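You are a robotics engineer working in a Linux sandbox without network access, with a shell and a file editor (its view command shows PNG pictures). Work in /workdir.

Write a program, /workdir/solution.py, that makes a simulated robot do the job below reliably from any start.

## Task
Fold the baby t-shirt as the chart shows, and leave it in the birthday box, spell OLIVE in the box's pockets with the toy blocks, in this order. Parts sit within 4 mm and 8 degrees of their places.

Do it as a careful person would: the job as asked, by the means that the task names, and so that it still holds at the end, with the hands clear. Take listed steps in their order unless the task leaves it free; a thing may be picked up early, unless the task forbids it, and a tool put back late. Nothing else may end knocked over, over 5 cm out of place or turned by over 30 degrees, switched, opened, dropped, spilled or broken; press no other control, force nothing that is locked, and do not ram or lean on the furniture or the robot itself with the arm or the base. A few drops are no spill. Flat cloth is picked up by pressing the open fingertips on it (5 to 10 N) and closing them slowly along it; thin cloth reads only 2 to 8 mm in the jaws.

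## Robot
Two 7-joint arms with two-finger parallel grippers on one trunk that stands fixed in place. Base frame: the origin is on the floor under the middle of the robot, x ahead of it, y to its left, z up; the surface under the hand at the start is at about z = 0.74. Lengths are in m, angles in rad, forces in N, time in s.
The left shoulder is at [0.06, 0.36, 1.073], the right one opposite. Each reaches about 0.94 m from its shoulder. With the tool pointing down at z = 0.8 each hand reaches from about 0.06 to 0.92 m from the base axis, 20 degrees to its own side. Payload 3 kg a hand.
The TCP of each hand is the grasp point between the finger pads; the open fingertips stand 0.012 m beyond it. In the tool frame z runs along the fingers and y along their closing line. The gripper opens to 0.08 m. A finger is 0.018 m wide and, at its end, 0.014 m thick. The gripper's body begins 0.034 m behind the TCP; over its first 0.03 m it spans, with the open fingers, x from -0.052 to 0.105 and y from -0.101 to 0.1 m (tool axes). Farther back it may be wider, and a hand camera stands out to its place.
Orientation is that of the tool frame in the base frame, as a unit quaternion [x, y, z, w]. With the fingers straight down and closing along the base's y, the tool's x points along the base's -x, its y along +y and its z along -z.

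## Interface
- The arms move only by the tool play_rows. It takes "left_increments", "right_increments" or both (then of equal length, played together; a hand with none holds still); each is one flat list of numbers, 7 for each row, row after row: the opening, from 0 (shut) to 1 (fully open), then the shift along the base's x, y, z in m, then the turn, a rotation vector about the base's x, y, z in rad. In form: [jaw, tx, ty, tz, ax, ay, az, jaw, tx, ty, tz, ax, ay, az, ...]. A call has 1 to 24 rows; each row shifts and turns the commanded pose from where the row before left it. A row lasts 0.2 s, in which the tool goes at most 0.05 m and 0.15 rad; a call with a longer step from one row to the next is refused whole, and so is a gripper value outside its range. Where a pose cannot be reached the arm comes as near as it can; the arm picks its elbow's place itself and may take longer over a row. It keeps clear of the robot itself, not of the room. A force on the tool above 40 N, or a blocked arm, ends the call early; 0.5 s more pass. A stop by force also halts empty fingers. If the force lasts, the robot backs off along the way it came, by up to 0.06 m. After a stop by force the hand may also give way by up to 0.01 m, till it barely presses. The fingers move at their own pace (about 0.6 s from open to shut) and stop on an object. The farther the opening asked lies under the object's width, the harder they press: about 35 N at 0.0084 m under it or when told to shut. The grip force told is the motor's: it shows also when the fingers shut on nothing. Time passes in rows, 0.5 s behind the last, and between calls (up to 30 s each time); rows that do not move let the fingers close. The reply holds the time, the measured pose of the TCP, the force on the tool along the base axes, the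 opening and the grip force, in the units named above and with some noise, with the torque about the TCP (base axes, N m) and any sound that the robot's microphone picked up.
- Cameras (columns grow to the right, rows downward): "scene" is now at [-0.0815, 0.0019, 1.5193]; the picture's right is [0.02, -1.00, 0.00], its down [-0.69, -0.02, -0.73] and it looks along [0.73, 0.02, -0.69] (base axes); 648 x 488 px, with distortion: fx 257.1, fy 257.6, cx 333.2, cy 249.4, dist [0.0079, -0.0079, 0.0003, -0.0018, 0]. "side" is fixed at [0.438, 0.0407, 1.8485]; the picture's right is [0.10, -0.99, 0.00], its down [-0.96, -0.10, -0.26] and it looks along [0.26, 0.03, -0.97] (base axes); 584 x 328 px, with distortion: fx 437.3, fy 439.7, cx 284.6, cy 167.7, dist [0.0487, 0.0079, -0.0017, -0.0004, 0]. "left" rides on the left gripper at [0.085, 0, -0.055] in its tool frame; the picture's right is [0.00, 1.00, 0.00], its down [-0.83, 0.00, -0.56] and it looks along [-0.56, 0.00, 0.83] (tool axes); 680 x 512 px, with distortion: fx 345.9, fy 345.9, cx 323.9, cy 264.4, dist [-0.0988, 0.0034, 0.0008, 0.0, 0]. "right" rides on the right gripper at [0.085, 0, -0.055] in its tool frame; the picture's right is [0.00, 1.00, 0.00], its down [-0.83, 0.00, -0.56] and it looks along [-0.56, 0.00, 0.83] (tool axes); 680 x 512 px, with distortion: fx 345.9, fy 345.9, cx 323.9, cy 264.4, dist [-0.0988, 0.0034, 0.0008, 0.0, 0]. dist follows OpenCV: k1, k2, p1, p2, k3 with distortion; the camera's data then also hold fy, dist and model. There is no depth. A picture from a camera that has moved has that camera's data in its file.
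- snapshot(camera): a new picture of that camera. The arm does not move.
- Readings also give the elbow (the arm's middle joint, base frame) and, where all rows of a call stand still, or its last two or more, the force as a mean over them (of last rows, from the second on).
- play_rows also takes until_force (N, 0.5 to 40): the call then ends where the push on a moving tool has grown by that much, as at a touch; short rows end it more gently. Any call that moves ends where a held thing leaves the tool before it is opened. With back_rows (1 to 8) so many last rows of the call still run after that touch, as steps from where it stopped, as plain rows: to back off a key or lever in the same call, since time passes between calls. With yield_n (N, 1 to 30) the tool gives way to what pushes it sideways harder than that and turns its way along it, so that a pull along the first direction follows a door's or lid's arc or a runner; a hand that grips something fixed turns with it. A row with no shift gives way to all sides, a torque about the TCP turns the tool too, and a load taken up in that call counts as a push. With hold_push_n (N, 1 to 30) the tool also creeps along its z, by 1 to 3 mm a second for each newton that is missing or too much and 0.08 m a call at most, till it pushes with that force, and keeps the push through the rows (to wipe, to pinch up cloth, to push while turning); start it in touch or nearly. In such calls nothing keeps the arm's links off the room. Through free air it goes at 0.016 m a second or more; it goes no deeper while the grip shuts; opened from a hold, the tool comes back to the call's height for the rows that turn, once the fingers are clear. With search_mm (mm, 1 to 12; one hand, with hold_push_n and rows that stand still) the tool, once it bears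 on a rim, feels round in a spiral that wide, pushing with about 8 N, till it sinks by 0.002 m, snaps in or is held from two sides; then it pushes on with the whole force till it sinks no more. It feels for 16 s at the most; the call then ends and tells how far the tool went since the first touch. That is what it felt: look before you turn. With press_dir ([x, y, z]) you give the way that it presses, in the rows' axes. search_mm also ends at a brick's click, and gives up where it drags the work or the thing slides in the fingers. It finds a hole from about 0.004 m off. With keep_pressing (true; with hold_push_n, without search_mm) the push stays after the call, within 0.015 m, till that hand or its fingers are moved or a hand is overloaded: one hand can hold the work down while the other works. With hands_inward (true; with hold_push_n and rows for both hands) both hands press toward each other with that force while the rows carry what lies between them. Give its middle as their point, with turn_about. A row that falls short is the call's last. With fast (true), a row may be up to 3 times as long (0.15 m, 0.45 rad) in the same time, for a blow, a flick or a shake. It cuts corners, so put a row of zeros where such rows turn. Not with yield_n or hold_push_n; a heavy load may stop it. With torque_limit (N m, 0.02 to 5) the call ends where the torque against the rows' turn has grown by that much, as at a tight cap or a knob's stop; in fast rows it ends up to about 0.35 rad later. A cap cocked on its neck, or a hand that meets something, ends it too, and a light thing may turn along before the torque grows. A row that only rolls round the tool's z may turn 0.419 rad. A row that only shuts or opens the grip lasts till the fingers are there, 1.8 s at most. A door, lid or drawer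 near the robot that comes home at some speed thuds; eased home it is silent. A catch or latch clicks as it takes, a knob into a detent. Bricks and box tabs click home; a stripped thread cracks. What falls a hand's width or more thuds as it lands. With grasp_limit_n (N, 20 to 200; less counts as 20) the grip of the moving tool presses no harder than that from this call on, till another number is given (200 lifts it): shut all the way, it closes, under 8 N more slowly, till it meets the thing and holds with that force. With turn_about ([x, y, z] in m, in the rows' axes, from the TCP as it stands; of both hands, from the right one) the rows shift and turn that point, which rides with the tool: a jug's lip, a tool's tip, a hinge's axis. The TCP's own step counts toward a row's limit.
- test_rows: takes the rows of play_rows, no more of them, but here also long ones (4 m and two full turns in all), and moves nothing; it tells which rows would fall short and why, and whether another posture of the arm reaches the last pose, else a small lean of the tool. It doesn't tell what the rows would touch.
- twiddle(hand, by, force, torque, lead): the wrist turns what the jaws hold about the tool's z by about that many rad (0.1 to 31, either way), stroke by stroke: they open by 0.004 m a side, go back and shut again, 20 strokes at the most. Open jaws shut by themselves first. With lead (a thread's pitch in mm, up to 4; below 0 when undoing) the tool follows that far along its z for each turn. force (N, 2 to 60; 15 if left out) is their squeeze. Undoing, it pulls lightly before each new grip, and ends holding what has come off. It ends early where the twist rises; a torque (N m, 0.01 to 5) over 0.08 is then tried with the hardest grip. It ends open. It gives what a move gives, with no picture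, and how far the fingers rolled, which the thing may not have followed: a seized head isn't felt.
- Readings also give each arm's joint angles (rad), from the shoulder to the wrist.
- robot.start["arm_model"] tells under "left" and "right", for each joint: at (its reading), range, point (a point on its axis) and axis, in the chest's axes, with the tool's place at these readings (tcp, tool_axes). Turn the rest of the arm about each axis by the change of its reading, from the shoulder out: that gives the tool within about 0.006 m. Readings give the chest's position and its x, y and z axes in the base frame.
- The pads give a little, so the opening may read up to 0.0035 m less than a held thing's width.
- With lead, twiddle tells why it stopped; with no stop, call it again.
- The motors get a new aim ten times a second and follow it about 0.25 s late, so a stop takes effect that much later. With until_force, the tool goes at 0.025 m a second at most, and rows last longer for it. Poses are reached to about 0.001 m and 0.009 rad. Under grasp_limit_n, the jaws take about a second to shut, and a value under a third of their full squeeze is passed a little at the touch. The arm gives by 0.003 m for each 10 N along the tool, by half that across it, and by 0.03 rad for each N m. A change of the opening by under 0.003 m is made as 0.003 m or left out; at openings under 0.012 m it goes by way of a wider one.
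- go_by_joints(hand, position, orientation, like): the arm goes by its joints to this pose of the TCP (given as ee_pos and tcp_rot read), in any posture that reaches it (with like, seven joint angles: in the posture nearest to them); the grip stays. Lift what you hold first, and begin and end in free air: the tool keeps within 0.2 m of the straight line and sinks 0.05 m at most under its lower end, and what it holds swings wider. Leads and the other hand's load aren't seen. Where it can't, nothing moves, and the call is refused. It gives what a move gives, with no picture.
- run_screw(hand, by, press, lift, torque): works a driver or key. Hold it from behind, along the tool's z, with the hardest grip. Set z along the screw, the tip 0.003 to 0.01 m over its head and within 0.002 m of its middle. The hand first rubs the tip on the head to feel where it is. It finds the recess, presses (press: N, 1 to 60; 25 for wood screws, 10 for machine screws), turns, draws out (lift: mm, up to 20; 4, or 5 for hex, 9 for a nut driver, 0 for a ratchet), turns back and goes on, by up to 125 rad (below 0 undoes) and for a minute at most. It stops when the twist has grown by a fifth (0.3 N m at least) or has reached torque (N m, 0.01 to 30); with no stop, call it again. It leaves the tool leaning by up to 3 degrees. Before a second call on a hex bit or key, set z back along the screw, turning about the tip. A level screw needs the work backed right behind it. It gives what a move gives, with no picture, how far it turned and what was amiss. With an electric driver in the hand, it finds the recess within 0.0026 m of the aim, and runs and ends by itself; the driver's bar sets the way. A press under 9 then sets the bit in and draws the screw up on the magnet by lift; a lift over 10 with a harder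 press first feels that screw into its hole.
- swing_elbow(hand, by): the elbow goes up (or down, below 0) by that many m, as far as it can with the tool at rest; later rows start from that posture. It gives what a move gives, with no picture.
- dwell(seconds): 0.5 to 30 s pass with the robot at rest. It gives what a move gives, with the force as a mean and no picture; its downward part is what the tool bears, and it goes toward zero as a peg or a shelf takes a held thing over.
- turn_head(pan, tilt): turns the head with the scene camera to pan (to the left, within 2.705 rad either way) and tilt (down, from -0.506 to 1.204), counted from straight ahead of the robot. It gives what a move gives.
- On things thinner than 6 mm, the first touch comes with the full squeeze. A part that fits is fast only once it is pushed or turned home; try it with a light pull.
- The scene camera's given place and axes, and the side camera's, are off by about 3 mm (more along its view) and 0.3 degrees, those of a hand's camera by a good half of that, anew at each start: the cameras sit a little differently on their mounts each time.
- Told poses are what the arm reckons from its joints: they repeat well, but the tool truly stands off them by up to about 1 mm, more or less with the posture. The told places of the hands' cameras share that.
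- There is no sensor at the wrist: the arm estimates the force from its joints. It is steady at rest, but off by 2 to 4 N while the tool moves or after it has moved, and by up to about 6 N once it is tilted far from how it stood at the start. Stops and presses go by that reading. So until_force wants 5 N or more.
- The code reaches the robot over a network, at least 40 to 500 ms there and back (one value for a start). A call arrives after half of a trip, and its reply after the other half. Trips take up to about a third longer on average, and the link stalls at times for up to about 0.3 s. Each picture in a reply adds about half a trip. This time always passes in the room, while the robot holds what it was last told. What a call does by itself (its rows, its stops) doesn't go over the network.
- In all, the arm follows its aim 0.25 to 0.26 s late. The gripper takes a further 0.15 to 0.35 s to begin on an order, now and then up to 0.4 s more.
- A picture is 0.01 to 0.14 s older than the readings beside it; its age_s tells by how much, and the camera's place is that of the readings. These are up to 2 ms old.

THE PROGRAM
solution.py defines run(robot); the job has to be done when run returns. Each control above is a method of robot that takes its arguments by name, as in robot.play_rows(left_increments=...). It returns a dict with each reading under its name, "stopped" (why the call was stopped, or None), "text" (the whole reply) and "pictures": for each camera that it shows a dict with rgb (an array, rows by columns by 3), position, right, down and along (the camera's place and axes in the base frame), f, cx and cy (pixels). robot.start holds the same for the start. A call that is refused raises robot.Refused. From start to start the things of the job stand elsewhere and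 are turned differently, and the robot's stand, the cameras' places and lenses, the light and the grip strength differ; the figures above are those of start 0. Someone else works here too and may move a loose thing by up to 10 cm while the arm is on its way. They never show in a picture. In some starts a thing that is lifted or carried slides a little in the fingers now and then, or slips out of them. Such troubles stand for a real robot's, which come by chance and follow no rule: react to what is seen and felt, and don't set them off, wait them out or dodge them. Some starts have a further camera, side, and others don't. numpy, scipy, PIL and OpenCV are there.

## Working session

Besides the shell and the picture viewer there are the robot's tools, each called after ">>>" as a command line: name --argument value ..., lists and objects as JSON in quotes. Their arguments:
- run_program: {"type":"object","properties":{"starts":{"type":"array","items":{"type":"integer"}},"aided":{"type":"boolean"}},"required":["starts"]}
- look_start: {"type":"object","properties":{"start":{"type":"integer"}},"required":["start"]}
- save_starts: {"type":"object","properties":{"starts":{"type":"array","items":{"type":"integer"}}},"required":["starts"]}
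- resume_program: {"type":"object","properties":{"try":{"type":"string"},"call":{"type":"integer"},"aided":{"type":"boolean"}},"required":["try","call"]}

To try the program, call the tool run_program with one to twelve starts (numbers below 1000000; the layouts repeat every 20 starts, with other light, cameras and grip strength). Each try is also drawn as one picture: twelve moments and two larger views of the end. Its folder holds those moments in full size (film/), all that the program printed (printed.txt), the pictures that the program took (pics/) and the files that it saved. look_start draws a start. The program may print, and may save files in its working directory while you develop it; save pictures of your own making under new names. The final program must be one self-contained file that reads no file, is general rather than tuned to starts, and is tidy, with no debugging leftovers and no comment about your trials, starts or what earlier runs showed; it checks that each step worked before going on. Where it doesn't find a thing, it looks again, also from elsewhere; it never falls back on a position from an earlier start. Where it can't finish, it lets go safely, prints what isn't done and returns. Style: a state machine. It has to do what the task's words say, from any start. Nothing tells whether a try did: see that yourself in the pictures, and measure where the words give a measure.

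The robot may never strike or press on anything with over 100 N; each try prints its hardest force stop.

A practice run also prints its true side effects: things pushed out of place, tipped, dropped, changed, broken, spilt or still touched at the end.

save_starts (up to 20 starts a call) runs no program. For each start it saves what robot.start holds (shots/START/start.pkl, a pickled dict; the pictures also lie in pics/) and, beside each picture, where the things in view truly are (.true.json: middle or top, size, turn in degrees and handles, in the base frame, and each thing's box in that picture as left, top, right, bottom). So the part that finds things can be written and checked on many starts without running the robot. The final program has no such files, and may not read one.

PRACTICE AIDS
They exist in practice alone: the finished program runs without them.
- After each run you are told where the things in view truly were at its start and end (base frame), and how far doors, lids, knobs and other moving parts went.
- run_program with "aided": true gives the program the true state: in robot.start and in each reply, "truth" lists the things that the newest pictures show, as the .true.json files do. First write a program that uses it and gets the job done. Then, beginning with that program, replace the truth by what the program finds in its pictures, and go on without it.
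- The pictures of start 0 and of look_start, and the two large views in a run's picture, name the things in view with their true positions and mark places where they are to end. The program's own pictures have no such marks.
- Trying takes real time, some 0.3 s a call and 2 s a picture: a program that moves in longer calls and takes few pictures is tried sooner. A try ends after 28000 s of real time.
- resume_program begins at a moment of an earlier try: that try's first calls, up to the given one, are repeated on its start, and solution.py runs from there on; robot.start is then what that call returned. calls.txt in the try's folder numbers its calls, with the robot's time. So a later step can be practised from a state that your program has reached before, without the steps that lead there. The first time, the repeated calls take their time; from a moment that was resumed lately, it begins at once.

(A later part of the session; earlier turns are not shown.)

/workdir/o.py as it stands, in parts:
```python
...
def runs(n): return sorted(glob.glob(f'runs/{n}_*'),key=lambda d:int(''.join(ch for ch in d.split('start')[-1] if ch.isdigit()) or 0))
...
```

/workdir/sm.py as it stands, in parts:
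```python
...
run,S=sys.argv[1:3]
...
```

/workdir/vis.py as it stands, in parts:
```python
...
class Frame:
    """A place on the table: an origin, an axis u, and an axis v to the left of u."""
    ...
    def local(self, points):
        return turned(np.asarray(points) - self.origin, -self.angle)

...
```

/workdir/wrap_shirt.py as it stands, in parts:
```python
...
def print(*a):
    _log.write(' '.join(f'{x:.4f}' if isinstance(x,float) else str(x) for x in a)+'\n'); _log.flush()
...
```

>>> run_program --starts '[0,1,2,3,4,5,6,8,10,11,12,13]' --aided true

```text
start 0: the program ran to its end; ended at 388 s after 146 calls; force stops 0; side effects: none; picture: runs/026_start0/film.png
truly, at the start (base frame, m): birthday box top [0.69, -0.3, 0.744], turned -90.0 degrees; baby t-shirt middle [0.769, 0.098, 0.761], its own corners (two of the hem, then the upper outer ends) [[0.739, 0.003, 0.742], [0.78, 0.033, 0.762], [0.884, 0.055, 0.743], [0.702, 0.172, 0.741]], the middle of its top edge [0.86, 0.1, 0.748], 27% lying open; red toy block middle [0.803, 0.412, 0.756], turned -82.0 degrees; orange toy block middle [0.664, 0.36, 0.756], turned -122.0 degrees; green toy block middle [0.767, 0.355, 0.756], turned -94.0 degrees; blue toy block middle [0.732, 0.478, 0.756], turned -71.0 degrees; purple toy block middle [0.638, 0.447, 0.756], turned -115.0 degrees; birthday box middle [0.725, -0.3, 0.757], turned -90.0 degrees; folding chart middle [1.048, -0.005, 0.873], turned -86.0 degrees
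truly, at the end (base frame, m): birthday box top [0.69, -0.3, 0.744], turned -90.0 degrees; baby t-shirt middle [0.656, 0.021, 0.757], its own corners (two of the hem, then the upper outer ends) [[0.605, 0.103, 0.742], [0.585, -0.07, 0.766], [0.585, 0.001, 0.746], [0.588, 0.083, 0.741]], the middle of its top edge [0.588, 0.017, 0.742], 29% lying open; red toy block middle [0.803, 0.412, 0.756], turned -82.0 degrees; orange toy block middle [0.664, 0.36, 0.756], turned -122.0 degrees; green toy block middle [0.767, 0.355, 0.756], turned -94.0 degrees; blue toy block middle [0.732, 0.478, 0.756], turned -71.0 degrees; purple toy block middle [0.638, 0.447, 0.756], turned -115.0 degrees; birthday box middle [0.725, -0.3, 0.757], turned -90.0 degrees

start 1: the program ran to its end; ended at 340 s after 121 calls; force stops 0; side effects: none; picture: runs/026_start1/film.png
truly, at the start (base frame, m): birthday box top [0.69, -0.3, 0.744], turned -90.0 degrees; baby t-shirt middle [0.769, 0.097, 0.761], its own corners (two of the hem, then the upper outer ends) [[0.739, 0.002, 0.742], [0.781, 0.033, 0.762], [0.884, 0.055, 0.743], [0.702, 0.171, 0.741]], the middle of its top edge [0.86, 0.099, 0.748], 27% lying open; red toy block middle [0.809, 0.44, 0.756], turned -116.0 degrees; orange toy block middle [0.739, 0.314, 0.756], turned -159.0 degrees; green toy block middle [0.874, 0.474, 0.756], turned -92.0 degrees; blue toy block middle [0.812, 0.368, 0.756], turned -36.0 degrees; purple toy block middle [0.615, 0.444, 0.756], turned -104.0 degrees; birthday box middle [0.725, -0.3, 0.757], turned -90.0 degrees
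truly, at the end (base frame, m): birthday box top [0.69, -0.3, 0.744], turned -90.0 degrees; baby t-shirt middle [0.655, 0.015, 0.754], its own corners (two of the hem, then the upper outer ends) [[0.59, 0.114, 0.75], [0.578, -0.055, 0.749], [0.603, 0.03, 0.756], [0.588, 0.05, 0.741]], the middle of its top edge [0.6, 0.004, 0.742], 29% lying open; red toy block middle [0.809, 0.44, 0.756], turned -116.0 degrees; orange toy block middle [0.739, 0.314, 0.756], turned -159.0 degrees; green toy block middle [0.874, 0.474, 0.756], turned -92.0 degrees; blue toy block middle [0.812, 0.368, 0.756], turned -36.0 degrees; purple toy block middle [0.615, 0.444, 0.756], turned -104.0 degrees; birthday box middle [0.725, -0.3, 0.757], turned -90.0 degrees

start 2: the program ran to its end; ended at 317 s after 121 calls; force stops 0; side effects: none; picture: runs/026_start2/film.png
truly, at the start (base frame, m): birthday box top [0.69, -0.3, 0.744], turned -90.0 degrees; baby t-shirt middle [0.769, 0.097, 0.761], its own corners (two of the hem, then the upper outer ends) [[0.739, 0.002, 0.742], [0.781, 0.033, 0.762], [0.884, 0.055, 0.743], [0.702, 0.171, 0.741]], the middle of its top edge [0.86, 0.099, 0.748], 27% lying open; red toy block middle [0.852, 0.311, 0.756], turned -55.0 degrees; orange toy block middle [0.735, 0.345, 0.756], turned -96.0 degrees; green toy block middle [0.903, 0.421, 0.756], turned -66.0 degrees; blue toy block middle [0.823, 0.408, 0.756], turned -44.0 degrees; purple toy block middle [0.628, 0.421, 0.756], turned -77.0 degrees; birthday box middle [0.725, -0.3, 0.757], turned -90.0 degrees
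truly, at the end (base frame, m): birthday box top [0.69, -0.3, 0.744], turned -90.0 degrees; baby t-shirt middle [0.646, -0.01, 0.765], its own corners (two of the hem, then the upper outer ends) [[0.563, 0.027, 0.775], [0.588, -0.048, 0.774], [0.569, -0.015, 0.747], [0.575, 0.01, 0.742]], the middle of its top edge [0.592, -0.027, 0.748], 23% lying open; red toy block middle [0.852, 0.311, 0.756], turned -55.0 degrees; orange toy block middle [0.735, 0.345, 0.756], turned -96.0 degrees; green toy block middle [0.903, 0.421, 0.756], turned -66.0 degrees; blue toy block middle [0.823, 0.408, 0.756], turned -44.0 degrees; purple toy block middle [0.628, 0.421, 0.756], turned -77.0 degrees; birthday box middle [0.725, -0.3, 0.757], turned -90.0 degrees

start 3: the program ran to its end; ended at 341 s after 122 calls; force stops 0; side effects: none; picture: runs/026_start3/film.png
truly, at the start (base frame, m): birthday box top [0.69, -0.3, 0.744], turned -90.0 degrees; baby t-shirt middle [0.769, 0.097, 0.761], its own corners (two of the hem, then the upper outer ends) [[0.739, 0.002, 0.742], [0.781, 0.033, 0.762], [0.884, 0.055, 0.743], [0.702, 0.171, 0.741]], the middle of its top edge [0.86, 0.099, 0.748], 27% lying open; red toy block middle [0.702, 0.294, 0.756], turned -90.0 degrees; orange toy block middle [0.568, 0.457, 0.756], turned -143.0 degrees; green toy block middle [0.865, 0.318, 0.756], turned -85.0 degrees; blue toy block middle [0.753, 0.294, 0.756], turned -72.0 degrees; purple toy block middle [0.754, 0.365, 0.756], turned -99.0 degrees
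truly, at the end (base frame, m): birthday box top [0.69, -0.3, 0.744], turned -90.0 degrees; baby t-shirt middle [0.652, -0.004, 0.753], its own corners (two of the hem, then the upper outer ends) [[0.613, 0.036, 0.763], [0.602, -0.027, 0.761], [0.569, -0.001, 0.761], [0.568, -0.019, 0.752]], the middle of its top edge [0.59, -0.008, 0.742], 28% lying open; red toy block middle [0.702, 0.294, 0.756], turned -90.0 degrees; orange toy block middle [0.568, 0.457, 0.756], turned -143.0 degrees; green toy block middle [0.865, 0.318, 0.756], turned -85.0 degrees; blue toy block middle [0.753, 0.294, 0.756], turned -72.0 degrees; purple toy block middle [0.754, 0.365, 0.756], turned -99.0 degrees; birthday box middle [0.725, -0.3, 0.757], turned -90.0 degrees

start 4: the program ran to its end; ended at 333 s after 120 calls; force stops 0; side effects: none; picture: runs/026_start4/film.png
truly, at the start (base frame, m): birthday box top [0.69, -0.3, 0.744], turned -90.0 degrees; baby t-shirt middle [0.769, 0.097, 0.761], its own corners (two of the hem, then the upper outer ends) [[0.739, 0.002, 0.742], [0.781, 0.033, 0.762], [0.884, 0.055, 0.743], [0.702, 0.171, 0.741]], the middle of its top edge [0.86, 0.099, 0.748], 27% lying open; red toy block middle [0.719, 0.331, 0.756], turned -79.0 degrees; orange toy block middle [0.581, 0.294, 0.756], turned -93.0 degrees; green toy block middle [0.908, 0.329, 0.756], turned -85.0 degrees; blue toy block middle [0.604, 0.453, 0.756], turned -32.0 degrees; purple toy block middle [0.747, 0.459, 0.756], turned -68.0 degrees; birthday box middle [0.725, -0.3, 0.757], turned -90.0 degrees
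truly, at the end (base frame, m): birthday box top [0.69, -0.3, 0.744], turned -90.0 degrees; baby t-shirt middle [0.656, 0.004, 0.756], its own corners (two of the hem, then the upper outer ends) [[0.594, 0.044, 0.763], [0.592, -0.07, 0.766], [0.583, 0.007, 0.759], [0.587, 0.02, 0.747]], the middle of its top edge [0.612, 0.005, 0.742], 27% lying open; red toy block middle [0.719, 0.331, 0.756], turned -79.0 degrees; orange toy block middle [0.581, 0.294, 0.756], turned -93.0 degrees; green toy block middle [0.908, 0.329, 0.756], turned -85.0 degrees; blue toy block middle [0.604, 0.453, 0.756], turned -32.0 degrees; purple toy block middle [0.747, 0.459, 0.756], turned -68.0 degrees; birthday box middle [0.725, -0.3, 0.757], turned -90.0 degrees

start 5: the program ran to its end; ended at 381 s after 153 calls; force stops 0; side effects: none; picture: runs/026_start5/film.png
truly, at the start (base frame, m): birthday box top [0.69, -0.3, 0.744], turned -90.0 degrees; baby t-shirt middle [0.769, 0.098, 0.761], its own corners (two of the hem, then the upper outer ends) [[0.739, 0.003, 0.742], [0.78, 0.033, 0.762], [0.884, 0.055, 0.743], [0.702, 0.172, 0.741]], the middle of its top edge [0.86, 0.1, 0.748], 27% lying open; red toy block middle [0.926, 0.3, 0.756], turned -120.0 degrees; orange toy block middle [0.6, 0.441, 0.756], turned -102.0 degrees; green toy block middle [0.824, 0.295, 0.756], turned -95.0 degrees; blue toy block middle [0.643, 0.323, 0.756], turned -51.0 degrees; purple toy block middle [0.757, 0.379, 0.756], turned -141.0 degrees; birthday box middle [0.725, -0.3, 0.757], turned -90.0 degrees
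truly, at the end (base frame, m): birthday box top [0.69, -0.3, 0.744], turned -90.0 degrees; baby t-shirt middle [0.641, 0.002, 0.76], its own corners (two of the hem, then the upper outer ends) [[0.554, 0.036, 0.754], [0.575, -0.043, 0.773], [0.584, -0.085, 0.741], [0.59, 0.088, 0.744]], the middle of its top edge [0.573, -0.016, 0.749], 29% lying open; red toy block middle [0.926, 0.3, 0.756], turned -120.0 degrees; orange toy block middle [0.6, 0.441, 0.756], turned -102.0 degrees; green toy block middle [0.824, 0.295, 0.756], turned -95.0 degrees; blue toy block middle [0.643, 0.323, 0.756], turned -51.0 degrees; purple toy block middle [0.757, 0.379, 0.756], turned -141.0 degrees; birthday box middle [0.725, -0.3, 0.757], turned -90.0 degrees

start 6: the program ran to its end; ended at 374 s after 120 calls; force stops 0; side effects: none; picture: runs/026_start6/film.png
truly, at the start (base frame, m): birthday box top [0.69, -0.3, 0.744], turned -90.0 degrees; baby t-shirt middle [0.769, 0.098, 0.761], its own corners (two of the hem, then the upper outer ends) [[0.739, 0.003, 0.742], [0.78, 0.033, 0.762], [0.884, 0.055, 0.743], [0.702, 0.172, 0.741]], the middle of its top edge [0.86, 0.1, 0.748], 27% lying open; red toy block middle [0.762, 0.28, 0.756], turned -82.0 degrees; orange toy block middle [0.587, 0.352, 0.756], turned -96.0 degrees; green toy block middle [0.85, 0.3, 0.756], turned -49.0 degrees; blue toy block middle [0.7, 0.328, 0.756], turned -46.0 degrees; purple toy block middle [0.751, 0.391, 0.756], turned -112.0 degrees; birthday box middle [0.725, -0.3, 0.757], turned -90.0 degrees
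truly, at the end (base frame, m): birthday box top [0.69, -0.3, 0.744], turned -90.0 degrees; baby t-shirt middle [0.659, 0.005, 0.753], its own corners (two of the hem, then the upper outer ends) [[0.59, 0.047, 0.757], [0.6, -0.075, 0.759], [0.573, -0.028, 0.765], [0.608, -0.017, 0.758]], the middle of its top edge [0.599, 0.024, 0.742], 29% lying open; red toy block middle [0.762, 0.28, 0.756], turned -82.0 degrees; orange toy block middle [0.587, 0.352, 0.756], turned -96.0 degrees; green toy block middle [0.85, 0.3, 0.756], turned -49.0 degrees; blue toy block middle [0.7, 0.328, 0.756], turned -46.0 degrees; purple toy block middle [0.751, 0.391, 0.756], turned -112.0 degrees; birthday box middle [0.725, -0.3, 0.757], turned -90.0 degrees

start 8: the program ran to its end; ended at 364 s after 122 calls; force stops 0; side effects: none; picture: runs/026_start8/film.png
truly, at the start (base frame, m): birthday box top [0.69, -0.3, 0.744], turned -90.0 degrees; baby t-shirt middle [0.769, 0.097, 0.761], its own corners (two of the hem, then the upper outer ends) [[0.739, 0.002, 0.742], [0.781, 0.033, 0.762], [0.884, 0.055, 0.743], [0.702, 0.171, 0.741]], the middle of its top edge [0.86, 0.099, 0.748], 27% lying open; red toy block middle [0.715, 0.296, 0.756], turned -51.0 degrees; orange toy block middle [0.708, 0.357, 0.756], turned -93.0 degrees; green toy block middle [0.867, 0.342, 0.756], turned -102.0 degrees; blue toy block middle [0.857, 0.442, 0.756], turned -43.0 degrees; purple toy block middle [0.79, 0.461, 0.756], turned -96.0 degrees; birthday box middle [0.725, -0.3, 0.757], turned -90.0 degrees
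truly, at the end (base frame, m): birthday box top [0.69, -0.3, 0.744], turned -90.0 degrees; baby t-shirt middle [0.662, -0.001, 0.752], its own corners (two of the hem, then the upper outer ends) [[0.582, 0.035, 0.743], [0.597, -0.045, 0.742], [0.612, 0.01, 0.761], [0.62, -0.022, 0.755]], the middle of its top edge [0.598, -0.001, 0.742], 27% lying open; red toy block middle [0.715, 0.296, 0.756], turned -51.0 degrees; orange toy block middle [0.708, 0.357, 0.756], turned -93.0 degrees; green toy block middle [0.867, 0.342, 0.756], turned -102.0 degrees; blue toy block middle [0.857, 0.442, 0.756], turned -43.0 degrees; purple toy block middle [0.79, 0.461, 0.756], turned -96.0 degrees; birthday box middle [0.725, -0.3, 0.757], turned -90.0 degrees

start 10: the program ran to its end; ended at 335 s after 122 calls; force stops 0; side effects: none; picture: runs/026_start10/film.png
truly, at the start (base frame, m): birthday box top [0.69, -0.3, 0.744], turned -90.0 degrees; baby t-shirt middle [0.769, 0.098, 0.761], its own corners (two of the hem, then the upper outer ends) [[0.739, 0.003, 0.742], [0.78, 0.033, 0.762], [0.884, 0.055, 0.743], [0.702, 0.172, 0.741]], the middle of its top edge [0.86, 0.1, 0.748], 27% lying open; red toy block middle [0.785, 0.329, 0.756], turned -59.0 degrees; orange toy block middle [0.661, 0.353, 0.756], turned -101.0 degrees; green toy block middle [0.944, 0.369, 0.756], turned -50.0 degrees; blue toy block middle [0.599, 0.433, 0.756], turned -4.0 degrees; purple toy block middle [0.725, 0.413, 0.756], turned -114.0 degrees
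truly, at the end (base frame, m): birthday box top [0.69, -0.3, 0.744], turned -90.0 degrees; baby t-shirt middle [0.651, 0.015, 0.758], its own corners (two of the hem, then the upper outer ends) [[0.559, 0.051, 0.742], [0.604, -0.046, 0.768], [0.59, -0.024, 0.754], [0.67, 0.067, 0.741]], the middle of its top edge [0.586, -0.006, 0.756], 27% lying open; red toy block middle [0.785, 0.329, 0.756], turned -59.0 degrees; orange toy block middle [0.661, 0.353, 0.756], turned -101.0 degrees; green toy block middle [0.944, 0.369, 0.756], turned -50.0 degrees; blue toy block middle [0.599, 0.433, 0.756], turned -4.0 degrees; purple toy block middle [0.725, 0.413, 0.756], turned -114.0 degrees; birthday box middle [0.725, -0.3, 0.757], turned -90.0 degrees

start 11: the program ran to its end; ended at 332 s after 121 calls; force stops 0; side effects: none; picture: runs/026_start11/film.png
truly, at the start (base frame, m): birthday box top [0.69, -0.3, 0.744], turned -90.0 degrees; baby t-shirt middle [0.769, 0.097, 0.761], its own corners (two of the hem, then the upper outer ends) [[0.739, 0.002, 0.742], [0.781, 0.033, 0.762], [0.884, 0.055, 0.743], [0.702, 0.171, 0.741]], the middle of its top edge [0.86, 0.099, 0.748], 27% lying open; red toy block middle [0.737, 0.351, 0.756], turned -97.0 degrees; orange toy block middle [0.587, 0.418, 0.756], turned -150.0 degrees; green toy block middle [0.819, 0.34, 0.756], turned -93.0 degrees; blue toy block middle [0.851, 0.45, 0.756], turned -69.0 degrees; purple toy block middle [0.686, 0.291, 0.756], turned -140.0 degrees; birthday box middle [0.725, -0.3, 0.757], turned -90.0 degrees
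truly, at the end (base frame, m): birthday box top [0.69, -0.3, 0.744], turned -90.0 degrees; baby t-shirt middle [0.656, -0.007, 0.754], its own corners (two of the hem, then the upper outer ends) [[0.587, 0.027, 0.754], [0.581, -0.038, 0.752], [0.581, -0.011, 0.756], [0.609, -0.024, 0.756]], the middle of its top edge [0.587, -0.017, 0.742], 26% lying open; red toy block middle [0.737, 0.351, 0.756], turned -97.0 degrees; orange toy block middle [0.587, 0.418, 0.756], turned -150.0 degrees; green toy block middle [0.819, 0.34, 0.756], turned -93.0 degrees; blue toy block middle [0.851, 0.45, 0.756], turned -69.0 degrees; purple toy block middle [0.686, 0.291, 0.756], turned -140.0 degrees; birthday box middle [0.725, -0.3, 0.757], turned -90.0 degrees

start 12: the program ran to its end; ended at 340 s after 139 calls; force stops 0; side effects: none; picture: runs/026_start12/film.png
truly, at the start (base frame, m): birthday box top [0.69, -0.3, 0.744], turned -90.0 degrees; baby t-shirt middle [0.769, 0.097, 0.761], its own corners (two of the hem, then the upper outer ends) [[0.739, 0.002, 0.742], [0.781, 0.033, 0.762], [0.884, 0.055, 0.743], [0.702, 0.171, 0.741]], the middle of its top edge [0.86, 0.099, 0.748], 27% lying open; red toy block middle [0.807, 0.37, 0.756], turned -69.0 degrees; orange toy block middle [0.592, 0.398, 0.756], turned -114.0 degrees; green toy block middle [0.919, 0.441, 0.756], turned -86.0 degrees; blue toy block middle [0.714, 0.345, 0.756], turned -47.0 degrees; purple toy block middle [0.803, 0.288, 0.756], turned -76.0 degrees; birthday box middle [0.725, -0.3, 0.757], turned -90.0 degrees
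truly, at the end (base frame, m): birthday box top [0.69, -0.3, 0.744], turned -90.0 degrees; baby t-shirt middle [0.553, -0.001, 0.748], its own corners (two of the hem, then the upper outer ends) [[0.482, 0.022, 0.717], [0.494, -0.041, 0.726], [0.542, 0.057, 0.757], [0.55, -0.018, 0.759]], the middle of its top edge [0.506, -0.01, 0.684], 22% lying open; red toy block middle [0.807, 0.37, 0.756], turned -69.0 degrees; orange toy block middle [0.592, 0.398, 0.756], turned -114.0 degrees; green toy block middle [0.919, 0.441, 0.756], turned -86.0 degrees; blue toy block middle [0.714, 0.345, 0.756], turned -47.0 degrees; purple toy block middle [0.803, 0.288, 0.756], turned -76.0 degrees; birthday box middle [0.725, -0.3, 0.757], turned -90.0 degrees

start 13: the program ran to its end; ended at 306 s after 120 calls; force stops 0; side effects: none; picture: runs/026_start13/film.png
truly, at the start (base frame, m): birthday box top [0.69, -0.3, 0.744], turned -90.0 degrees; baby t-shirt middle [0.769, 0.098, 0.761], its own corners (two of the hem, then the upper outer ends) [[0.739, 0.003, 0.742], [0.78, 0.033, 0.762], [0.884, 0.055, 0.743], [0.702, 0.172, 0.741]], the middle of its top edge [0.86, 0.1, 0.748], 27% lying open; red toy block middle [0.89, 0.35, 0.756], turned -94.0 degrees; orange toy block middle [0.586, 0.448, 0.756], turned -112.0 degrees; green toy block middle [0.813, 0.473, 0.756], turned -34.0 degrees; blue toy block middle [0.794, 0.352, 0.756], turned -23.0 degrees; purple toy block middle [0.638, 0.319, 0.756], turned -67.0 degrees
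truly, at the end (base frame, m): birthday box top [0.69, -0.3, 0.744], turned -90.0 degrees; baby t-shirt middle [0.646, 0.002, 0.759], its own corners (two of the hem, then the upper outer ends) [[0.57, 0.087, 0.752], [0.569, 0.002, 0.778], [0.58, -0.087, 0.741], [0.62, 0.08, 0.741]], the middle of its top edge [0.575, 0.014, 0.748], 27% lying open; red toy block middle [0.89, 0.35, 0.756], turned -94.0 degrees; orange toy block middle [0.586, 0.448, 0.756], turned -112.0 degrees; green toy block middle [0.813, 0.473, 0.756], turned -34.0 degrees; blue toy block middle [0.794, 0.352, 0.756], turned -23.0 degrees; purple toy block middle [0.638, 0.319, 0.756], turned -67.0 degrees; birthday box middle [0.725, -0.3, 0.757], turned -90.0 degrees
```

```bash
cd /workdir; cat > fl2.py <<'E'
import o,re,sys,numpy as np, vis as S
R=[]
for d in o.runs(sys.argv[1]):
    L=open(d+'/log.txt').read().split('\n'); t=None; prev=None; cur=None; k=d.split('start')[-1]
    for i,l in enumerate(L):
        if 'own_corners' in l: t=eval(l.split('truth')[1])
        if l.startswith('flip'): cur=l.split()[1:]; b=z=[]
        if l.startswith('    pinch') and cur:
            b=[int(round(float(w)*1e4)) for h,w,g in re.findall(r"'(\w+)': \(array\(\[[^\]]*\]\), ([0-9.]+), ([0-9.]+)",l)]; z=[round(float(x)*1e3-740) for x in re.findall(r"array\(\[[^,]*,[^,]*,([^,]*),",l)]
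        m=re.match(r'\s*(band) \[(.*?)\] (\S+) length (\S+) widths \[(.*)\]',l)
        if m and t:
            fr=S.Frame([float(x) for x in m[2].split()],float(m[3])); c=fr.local(np.array(t['own_corners'])[:,:2]); n=fr.local(t['neck'][:2]); W=np.array(m[5].split(),float)*1e3
            now=np.array([(n[1]-c[:2,1].mean())*1e3,(n[0]-c[:2,0].mean())*1e3,float(m[4])*1e3,(t['top_z']-0.74)*1e3,W[:3].max(),W[-1]])
            if cur: R.append((cur[1],cur[0],int(cur[2]),k,b,z,prev,now)); cur=None
            prev=now
for r in sorted(R,key=lambda r:r[:3]):
    if r[2]>int(sys.argv[2]): continue
    p,n=r[6:]; s=1 if r[2]%2==0 else -1
    print(r[0][0],r[1],r[2],'%2s'%r[3],'b',r[4],'z',r[5],'skew %+3d transfer %+3d L %d->%d top %d->%d W %d->%d'%(n[0]+p[0],s*(n[1]-p[1]),p[2],n[2],p[3],n[3],p[4],n[4]))
E
python3 fl2.py 026 3; python3 sm.py 026 all | sed 's/ | flip.*//' | grep -v "^  packet a1[67]\|^  packet a-1[67]\|lambda" | cut -c1-230
```

```text
F A 0  5 b [39] z [20] skew -10 transfer +74 L 179->191 top 36->43 W 137->169
F A 2  2 b [32] z [23] skew +24 transfer +78 L 146->182 top 45->49 W 148->151
F A 2 13 b [36] z [23] skew +16 transfer +119 L 164->177 top 61->44 W 164->180
F B 1  5 b [39] z [17] skew +19 transfer +97 L 191->162 top 43->59 W 169->159
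F B 3  2 b [38] z [17] skew +10 transfer +88 L 182->150 top 49->50 W 151->182
F B 3 13 b [33] z [18] skew  -2 transfer +63 L 177->162 top 44->61 W 180->171
F C 0 10 b [35] z [23] skew -15 transfer +51 L 178->200 top 40->46 W 141->147
F C 2  5 b [29] z [21] skew  +9 transfer +59 L 162->164 top 59->52 W 159->208
F D 1 10 b [37] z [18] skew -18 transfer +98 L 200->176 top 46->57 W 147->165
F D 3  5 b [31] z [19] skew  -4 transfer +65 L 164->181 top 52->57 W 208->212
F E 0  2 b [46] z [22] skew -22 transfer +33 L 176->184 top 37->43 W 148->140
F E 0 13 b [37] z [18] skew -20 transfer +68 L 176->188 top 38->43 W 146->142
F E 2 10 b [38] z [16] skew -15 transfer +88 L 176->187 top 57->51 W 165->199
F F 1  2 b [35] z [18] skew +29 transfer +56 L 184->146 top 43->45 W 140->148
F F 1 13 b [38] z [18] skew +17 transfer +132 L 188->164 top 43->61 W 142->164
F F 3 10 b [38] z [19] skew -10 transfer +72 L 187->173 top 51->55 W 199->179
T A 0  6 b [52, 52] z [26, 26] skew  +8 transfer +41 L 181->186 top 40->42 W 136->157
T A 1  4 b [62, 55] z [26, 25] skew  -7 transfer +89 L 195->157 top 40->46 W 154->168
T A 2  3 b [61, 53] z [22, 25] skew +14 transfer +76 L 140->194 top 49->36 W 152->155
T A 3  1 b [29, 50] z [24, 23] skew -11 transfer +58 L 194->166 top 39->39 W 177->187
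T A 3 12 b [0, 0] z [24, 24] skew  -2 transfer  -3 L 149->150 top 35->34 W 146->145
T B 0  8 b [56, 67] z [23, 22] skew  -1 transfer +28 L 180->187 top 34->36 W 144->155
T B 1  6 b [57, 70] z [22, 21] skew -17 transfer +34 L 186->173 top 42->42 W 157->163
T B 2  4 b [62, 55] z [22, 20] skew  +6 transfer +71 L 157->191 top 46->37 W 168->179
T B 3  3 b [65, 57] z [20, 22] skew  +0 transfer +43 L 194->163 top 36->54 W 155->155
T C 0  0 b [62, 46] z [26, 26] skew +39 transfer +26 L 187->189 top 40->39 W 143->169
T C 0 11 b [62, 57] z [25, 25] skew +18 transfer +20 L 174->180 top 41->35 W 143->147
T C 1  8 b [59, 59] z [22, 24] skew  -2 transfer +46 L 187->159 top 36->43 W 155->160
T C 2  6 b [47, 39] z [24, 25] skew +11 transfer +36 L 173->182 top 42->37 W 163->180
T C 3  4 b [51, 59] z [24, 23] skew +16 transfer +79 L 191->156 top 37->51 W 179->176
T D 0  1 b [57, 57] z [24, 24] skew  +2 transfer +29 L 178->181 top 31->40 W 149->158
T D 0 12 b [55, 47] z [23, 23] skew  -3 transfer  -6 L 186->132 top 42->36 W 134->144
T D 1  0 b [58, 42] z [24, 22] skew +18 transfer +62 L 189->155 top 39->54 W 169->169
T D 1 11 b [51, 51] z [23, 23] skew  -6 transfer +28 L 180->161 top 35->39 W 147->160
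T D 2  8 b [59, 52] z [22, 21] skew  -4 transfer +39 L 159->180 top 43->36 W 160->170
T D 3  6 b [49, 44] z [23, 21] skew  -8 transfer +76 L 182->174 top 37->42 W 180->190
T E 0  3 b [84, 72] z [20, 25] skew  +1 transfer +46 L 180->191 top 33->44 W 148->151
T E 1  1 b [65, 61] z [22, 24] skew  -4 transfer +34 L 181->160 top 40->33 W 158->169
T E 1 12 b [0, 20] z [12, 17] skew  -3 transfer  +5 L 132->151 top 36->35 W 144->146
T E 2  0 b [74, 54] z [21, 22] skew  +2 transfer +65 L 155->190 top 54->37 W 169->174
T E 2 11 b [73, 57] z [20, 22] skew  -2 transfer +47 L 161->188 top 39->37 W 160->160
T E 3  8 b [70, 67] z [22, 23] skew  +2 transfer +38 L 180->161 top 36->29 W 170->176
T F 0  4 b [59, 59] z [22, 20] skew +17 transfer +53 L 184->195 top 36->40 W 140->154
T F 1  3 b [61, 65] z [22, 22] skew  +1 transfer +71 L 191->140 top 44->49 W 151->152
T F 2  1 b [44, 55] z [23, 21] skew -51 transfer +53 L 160->194 top 33->39 W 169->177
T F 2 12 b [0, 0] z [21, 23] skew  -4 transfer  +1 L 151->149 top 35->35 W 146->146
T F 3  0 b [44, 37] z [23, 22] skew  -1 transfer +48 L 190->159 top 37->45 W 174->179
T F 3 11 b [54, 41] z [21, 22] skew +11 transfer +60 L 188->159 top 37->41 W 160->168
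== 0
  open_heap P(l18,r30);S a103 h182 s0.60;T a93 P(l20,r19);S a96 h232 s0.98U;T a90 P(l16,r22);S a97 h247 s0.91;T a94 P(l20,r23);S a95 h238 s0.92U;T a91 P(l19,r23);S a94 h248 s1.00 side 188 119 78 69 P(l20,r23)
  D a94 sh 0.97 far 64 64 64 64 63 60
  D a92 sh 0.95 far 70 70 68 67 65 66 side 200 119 83 76 P(l20,r20)
  strip a92 L347 W 138 144 143 143 142 138 133
  strip a29 L342 W 138 145 143 144 144 142 138 P(l23,r25)
  packet a32 L177 W 136 140 142 143 146 149 151
== 1
  open_heap P(l15,r50w);S a102 h193 s0.68;T a93 P(l15,r21);S a97 h246 s1.00U;T a94 P(l19,r23);S a98 h236 s1.00 side 190 117 78 69 P(l23,r21)
  D a100 sh 0.95 far 69 70 70 70 66 62
  D a96 sh 0.93 far 80 80 77 74 73 64 side 196 116 74 78 P(l19,r23)
  strip a93 L351 W 139 145 145 145 146 143 139
  strip a27 L344 W 139 144 145 146 146 145 143 P(l21,r21)
  packet a27 L173 W 145 145 148 148 150 152 152
== 2
  open_heap P(l18,r32);S a101 h198 s0.61;T a96 P(l21,r21);S a95 h244 s1.00U;T a95 P(l18,r28w);S a94 h251 s0.99 side 187 121 78 69 P(l21,r21)
  D a94 sh 0.99 far 66 68 68 69 65 63
  D a95 sh 0.96 far 78 76 73 72 67 66 side 198 118 77 76 P(l24,r21)
  strip a92 L346 W 132 135 136 138 136 136 137
  strip a31 L344 W 131 136 137 137 137 138 139 P(l24,r24)
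  packet a34 L172 W 132 138 138 139 142 142 144
== 3
  open_heap P(l19,r38w);S a100 h185 s0.56;T a95 P(l19,r23);S a95 h239 s1.00U;T a90 P(l15,r27);S a99 h243 s1.00 side 189 118 78 69 P(l23,r23)
  D a99 sh 0.98 far 67 68 69 71 69 66
  D a90 sh 0.98 far 73 75 74 74 74 74 side 197 117 78 68 P(l23,r23)
  strip a90 L347 W 130 137 138 141 139 139 138
  strip a30 L343 W 130 139 139 140 140 142 142 P(l27,r27)
  packet a30 L175 W 152 148 147 148 147 146 145
== 4
  open_heap P(l20,r27);S a103 h216 s0.76;T a95 P(l23,r23);S a95 h242 s1.00U;T a92 P(l20,r31);S a98 h247 s1.00 side 186 119 78 69 P(l20,r23)
  D a98 sh 0.98 far 74 72 71 71 69 66
  D a92 sh 0.98 far 80 79 76 75 75 71 side 196 117 74 71 P(l23,r23)
  strip a90 L346 W 134 138 138 139 138 136 135
  strip a27 L343 W 135 139 140 141 139 137 135 P(l27,r23)
  packet a24 L178 W 137 138 138 138 140 142 144
== 5
  open_heap P(l18,r39);S a98 h201 s0.65;T a95 P(l23,r0) | a pinch missed the cloth;T a96 P(l29,r31w);S a96 h232 s0.93U;T a93 P(l26,r23);S a97 h245 s0.88;T a94 P(l21,r31);S a96 h240 s1.00U;T a89 P(l21,r26);S a95 h250 s1.00 side 186
  D a95 sh 0.97 far 69 69 69 70 66 64
  D a93 sh 0.96 far 77 79 75 74 72 67 side 199 120 74 75 P(l21,r23)
  strip a91 L348 W 134 141 139 139 140 134 134
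  strip a28 L344 W 133 141 140 140 141 136 137 P(l26,r29)
  packet a30 L174 W 136 136 137 136 141 144 146
== 6
  open_heap P(l13,r31);S a104 h199 s0.70;T a94 P(l18,r21);S a97 h242 s1.00U;T a94 P(l18,r23);S a98 h250 s1.00 side 188 118 78 69 P(l18,r21)
  D a97 sh 0.97 far 64 66 66 67 66 66
  D a96 sh 0.91 far 74 73 70 70 67 66 side 196 122 80 76 P(l23,r18)
  strip a95 L343 W 132 138 139 142 143 136 137
  strip a31 L338 W 131 139 140 143 144 139 140 P(l23,r23)
  packet a27 L171 W 129 134 136 141 146 149 150
== 8
  open_heap P(l19,r37);S a99 h196 s0.59;T a94 P(l19,r22);S a96 h244 s1.00U;T a93 P(l19,r37w);S a98 h246 s1.00 side 190 118 78 69 P(l19,r22)
  D a99 sh 1.00 far 70 69 70 70 65 64
  D a93 sh 0.96 far 74 75 72 72 67 67 side 198 118 78 75 P(l22,r22)
  strip a91 L349 W 140 146 145 147 144 137 135
  strip a26 L344 W 140 146 145 146 144 139 138 P(l22,r30)
  packet a25 L173 W 139 141 143 144 145 147 150
== 10
  open_heap P(l16,r37w);S a103 h211 s0.75;T a93 P(l22,r22);S a96 h247 s1.00U;T a94 P(l28,r24);S a97 h251 s1.00 side 189 121 78 69 P(l22,r23)
  D a99 sh 1.00 far 65 65 65 65 62 60
  D a93 sh 0.95 far 71 72 69 67 65 62 side 199 118 82 80 P(l20,r23)
  strip a91 L344 W 137 141 140 140 137 137 130
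  strip a26 L340 W 138 143 140 140 138 138 133 P(l24,r24)
  packet a25 L168 W 136 137 138 140 142 148 148
== 11
  open_heap P(l16,r27);S a102 h193 s0.66;T a94 P(l19,r19);S a96 h242 s1.00U;T a88 P(l19,r24);S a97 h244 s0.99 side 188 115 78 69 P(l16,r24)
  D a98 sh 1.00 far 74 73 72 71 70 66
  D a91 sh 0.96 far 81 82 81 79 75 70 side 198 117 74 72 P(l19,r24)
  strip a90 L344 W 139 145 144 145 142 138 132
  strip a31 L342 W 135 144 145 146 142 140 134 P(l24,r27)
  packet a33 L168 W 144 142 143 144 146 147 148
== 12
  open_heap P(l16,r43w);S a102 h187 s0.53;T a94 P(l27,r31);S a99 h222 s0.68U;T a92 P(l16,r16);S a95 h233 s0.71;T a91 P(l0,r23) | a pinch missed the cloth;T a90 P(l20,r23);S a98 h235 s0.95U;T a89 P(l20,r27);S a98 h244 s0.98 side 18
  D a98 sh 1.00 far 58 64 65 66 64 60
  D a93 sh 0.94 far 70 72 69 69 68 65 side 197 122 81 76 P(l23,r20)
  strip a93 L342 W 124 132 134 136 137 136 137
  strip a30 L337 W 124 134 133 136 139 141 140 P(l23,r23)
  packet a28 L175 W 135 136 132 137 141 143 145
== 13
  open_heap P(l18,r34);S a95 h192 s0.66;T a96 P(l20,r21);S a96 h244 s1.00U;T a93 P(l18,r21);S a95 h248 s1.00 side 191 119 78 69 P(l19,r23)
  D a95 sh 0.97 far 62 64 64 64 62 59
  D a93 sh 0.98 far 67 68 68 68 63 65 side 196 118 85 77 P(l24,r24)
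  strip a92 L348 W 135 141 143 144 142 139 138
  strip a26 L342 W 136 142 144 145 143 140 140 P(l21,r23)
  packet a26 L168 W 146 144 145 147 145 149 151
```

```bash
cd /workdir && ls && wc -l src/*.py && cat mk.sh
```

```text
bl.py
e_shirt_013.py
e_shirt_016.py
e_shirt_022.py
e_shirt_024.py
exp009.py
exp010.py
exp013.py
exp014.py
exp016.py
exp017.py
exp022.py
exp023.py
exp024.py
exp025.py
exp026.py
expflip.py
fake.py
fake2.py
fake3.py
fake4.py
fake5.py
fake6.py
fin.py
fin2.py
fl.sh
fl2.py
flat.pkl
lg.py
lib0.py
lib1.py
lib2.py
lib3.py
log.txt
m.py
mk.sh
nk.py
o.py
pics
pk.py
pk2.py
runs
seq.py
seq9.py
shots
sk.py
sm.py
solution.py
sp.py
src
start0
summ.py
t1.py
t10.py
t11.py
t12.py
t2.py
t3.py
t4.py
t5.py
t6.py
t7.py
t8.py
t9.py
tb1.py
tb2.py
tb3.py
tb4.py
tb5.py
tb6.py
tb7.py
tf1.py
tf2.py
tf3.py
tp.py
ts1.py
v
vis.py
wrap_shirt.py
  343 src/a_base.py
   97 src/b_shirt_vision.py
   56 src/c_box_vision.py
  187 src/cc_block_vision.py
   44 src/d_room.py
   30 src/dd_machine.py
  347 src/e_shirt.py
  313 src/f_blocks.py
   23 src/g_run.py
 1440 total
#!/bin/bash
# mk.sh extra files...
cd /workdir
python3 - "$@" <<'P'
import glob,sys
parts=[open(f).read().strip('\n') for f in sorted(glob.glob('src/*.py'))]
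open('vis.py','w').write('\n\n\n'.join(parts)+'\n')
open('solution.py','w').write('\n\n\n'.join(parts+[open(f).read().strip('\n') for f in sys.argv[1:]])+'\n')
P
```

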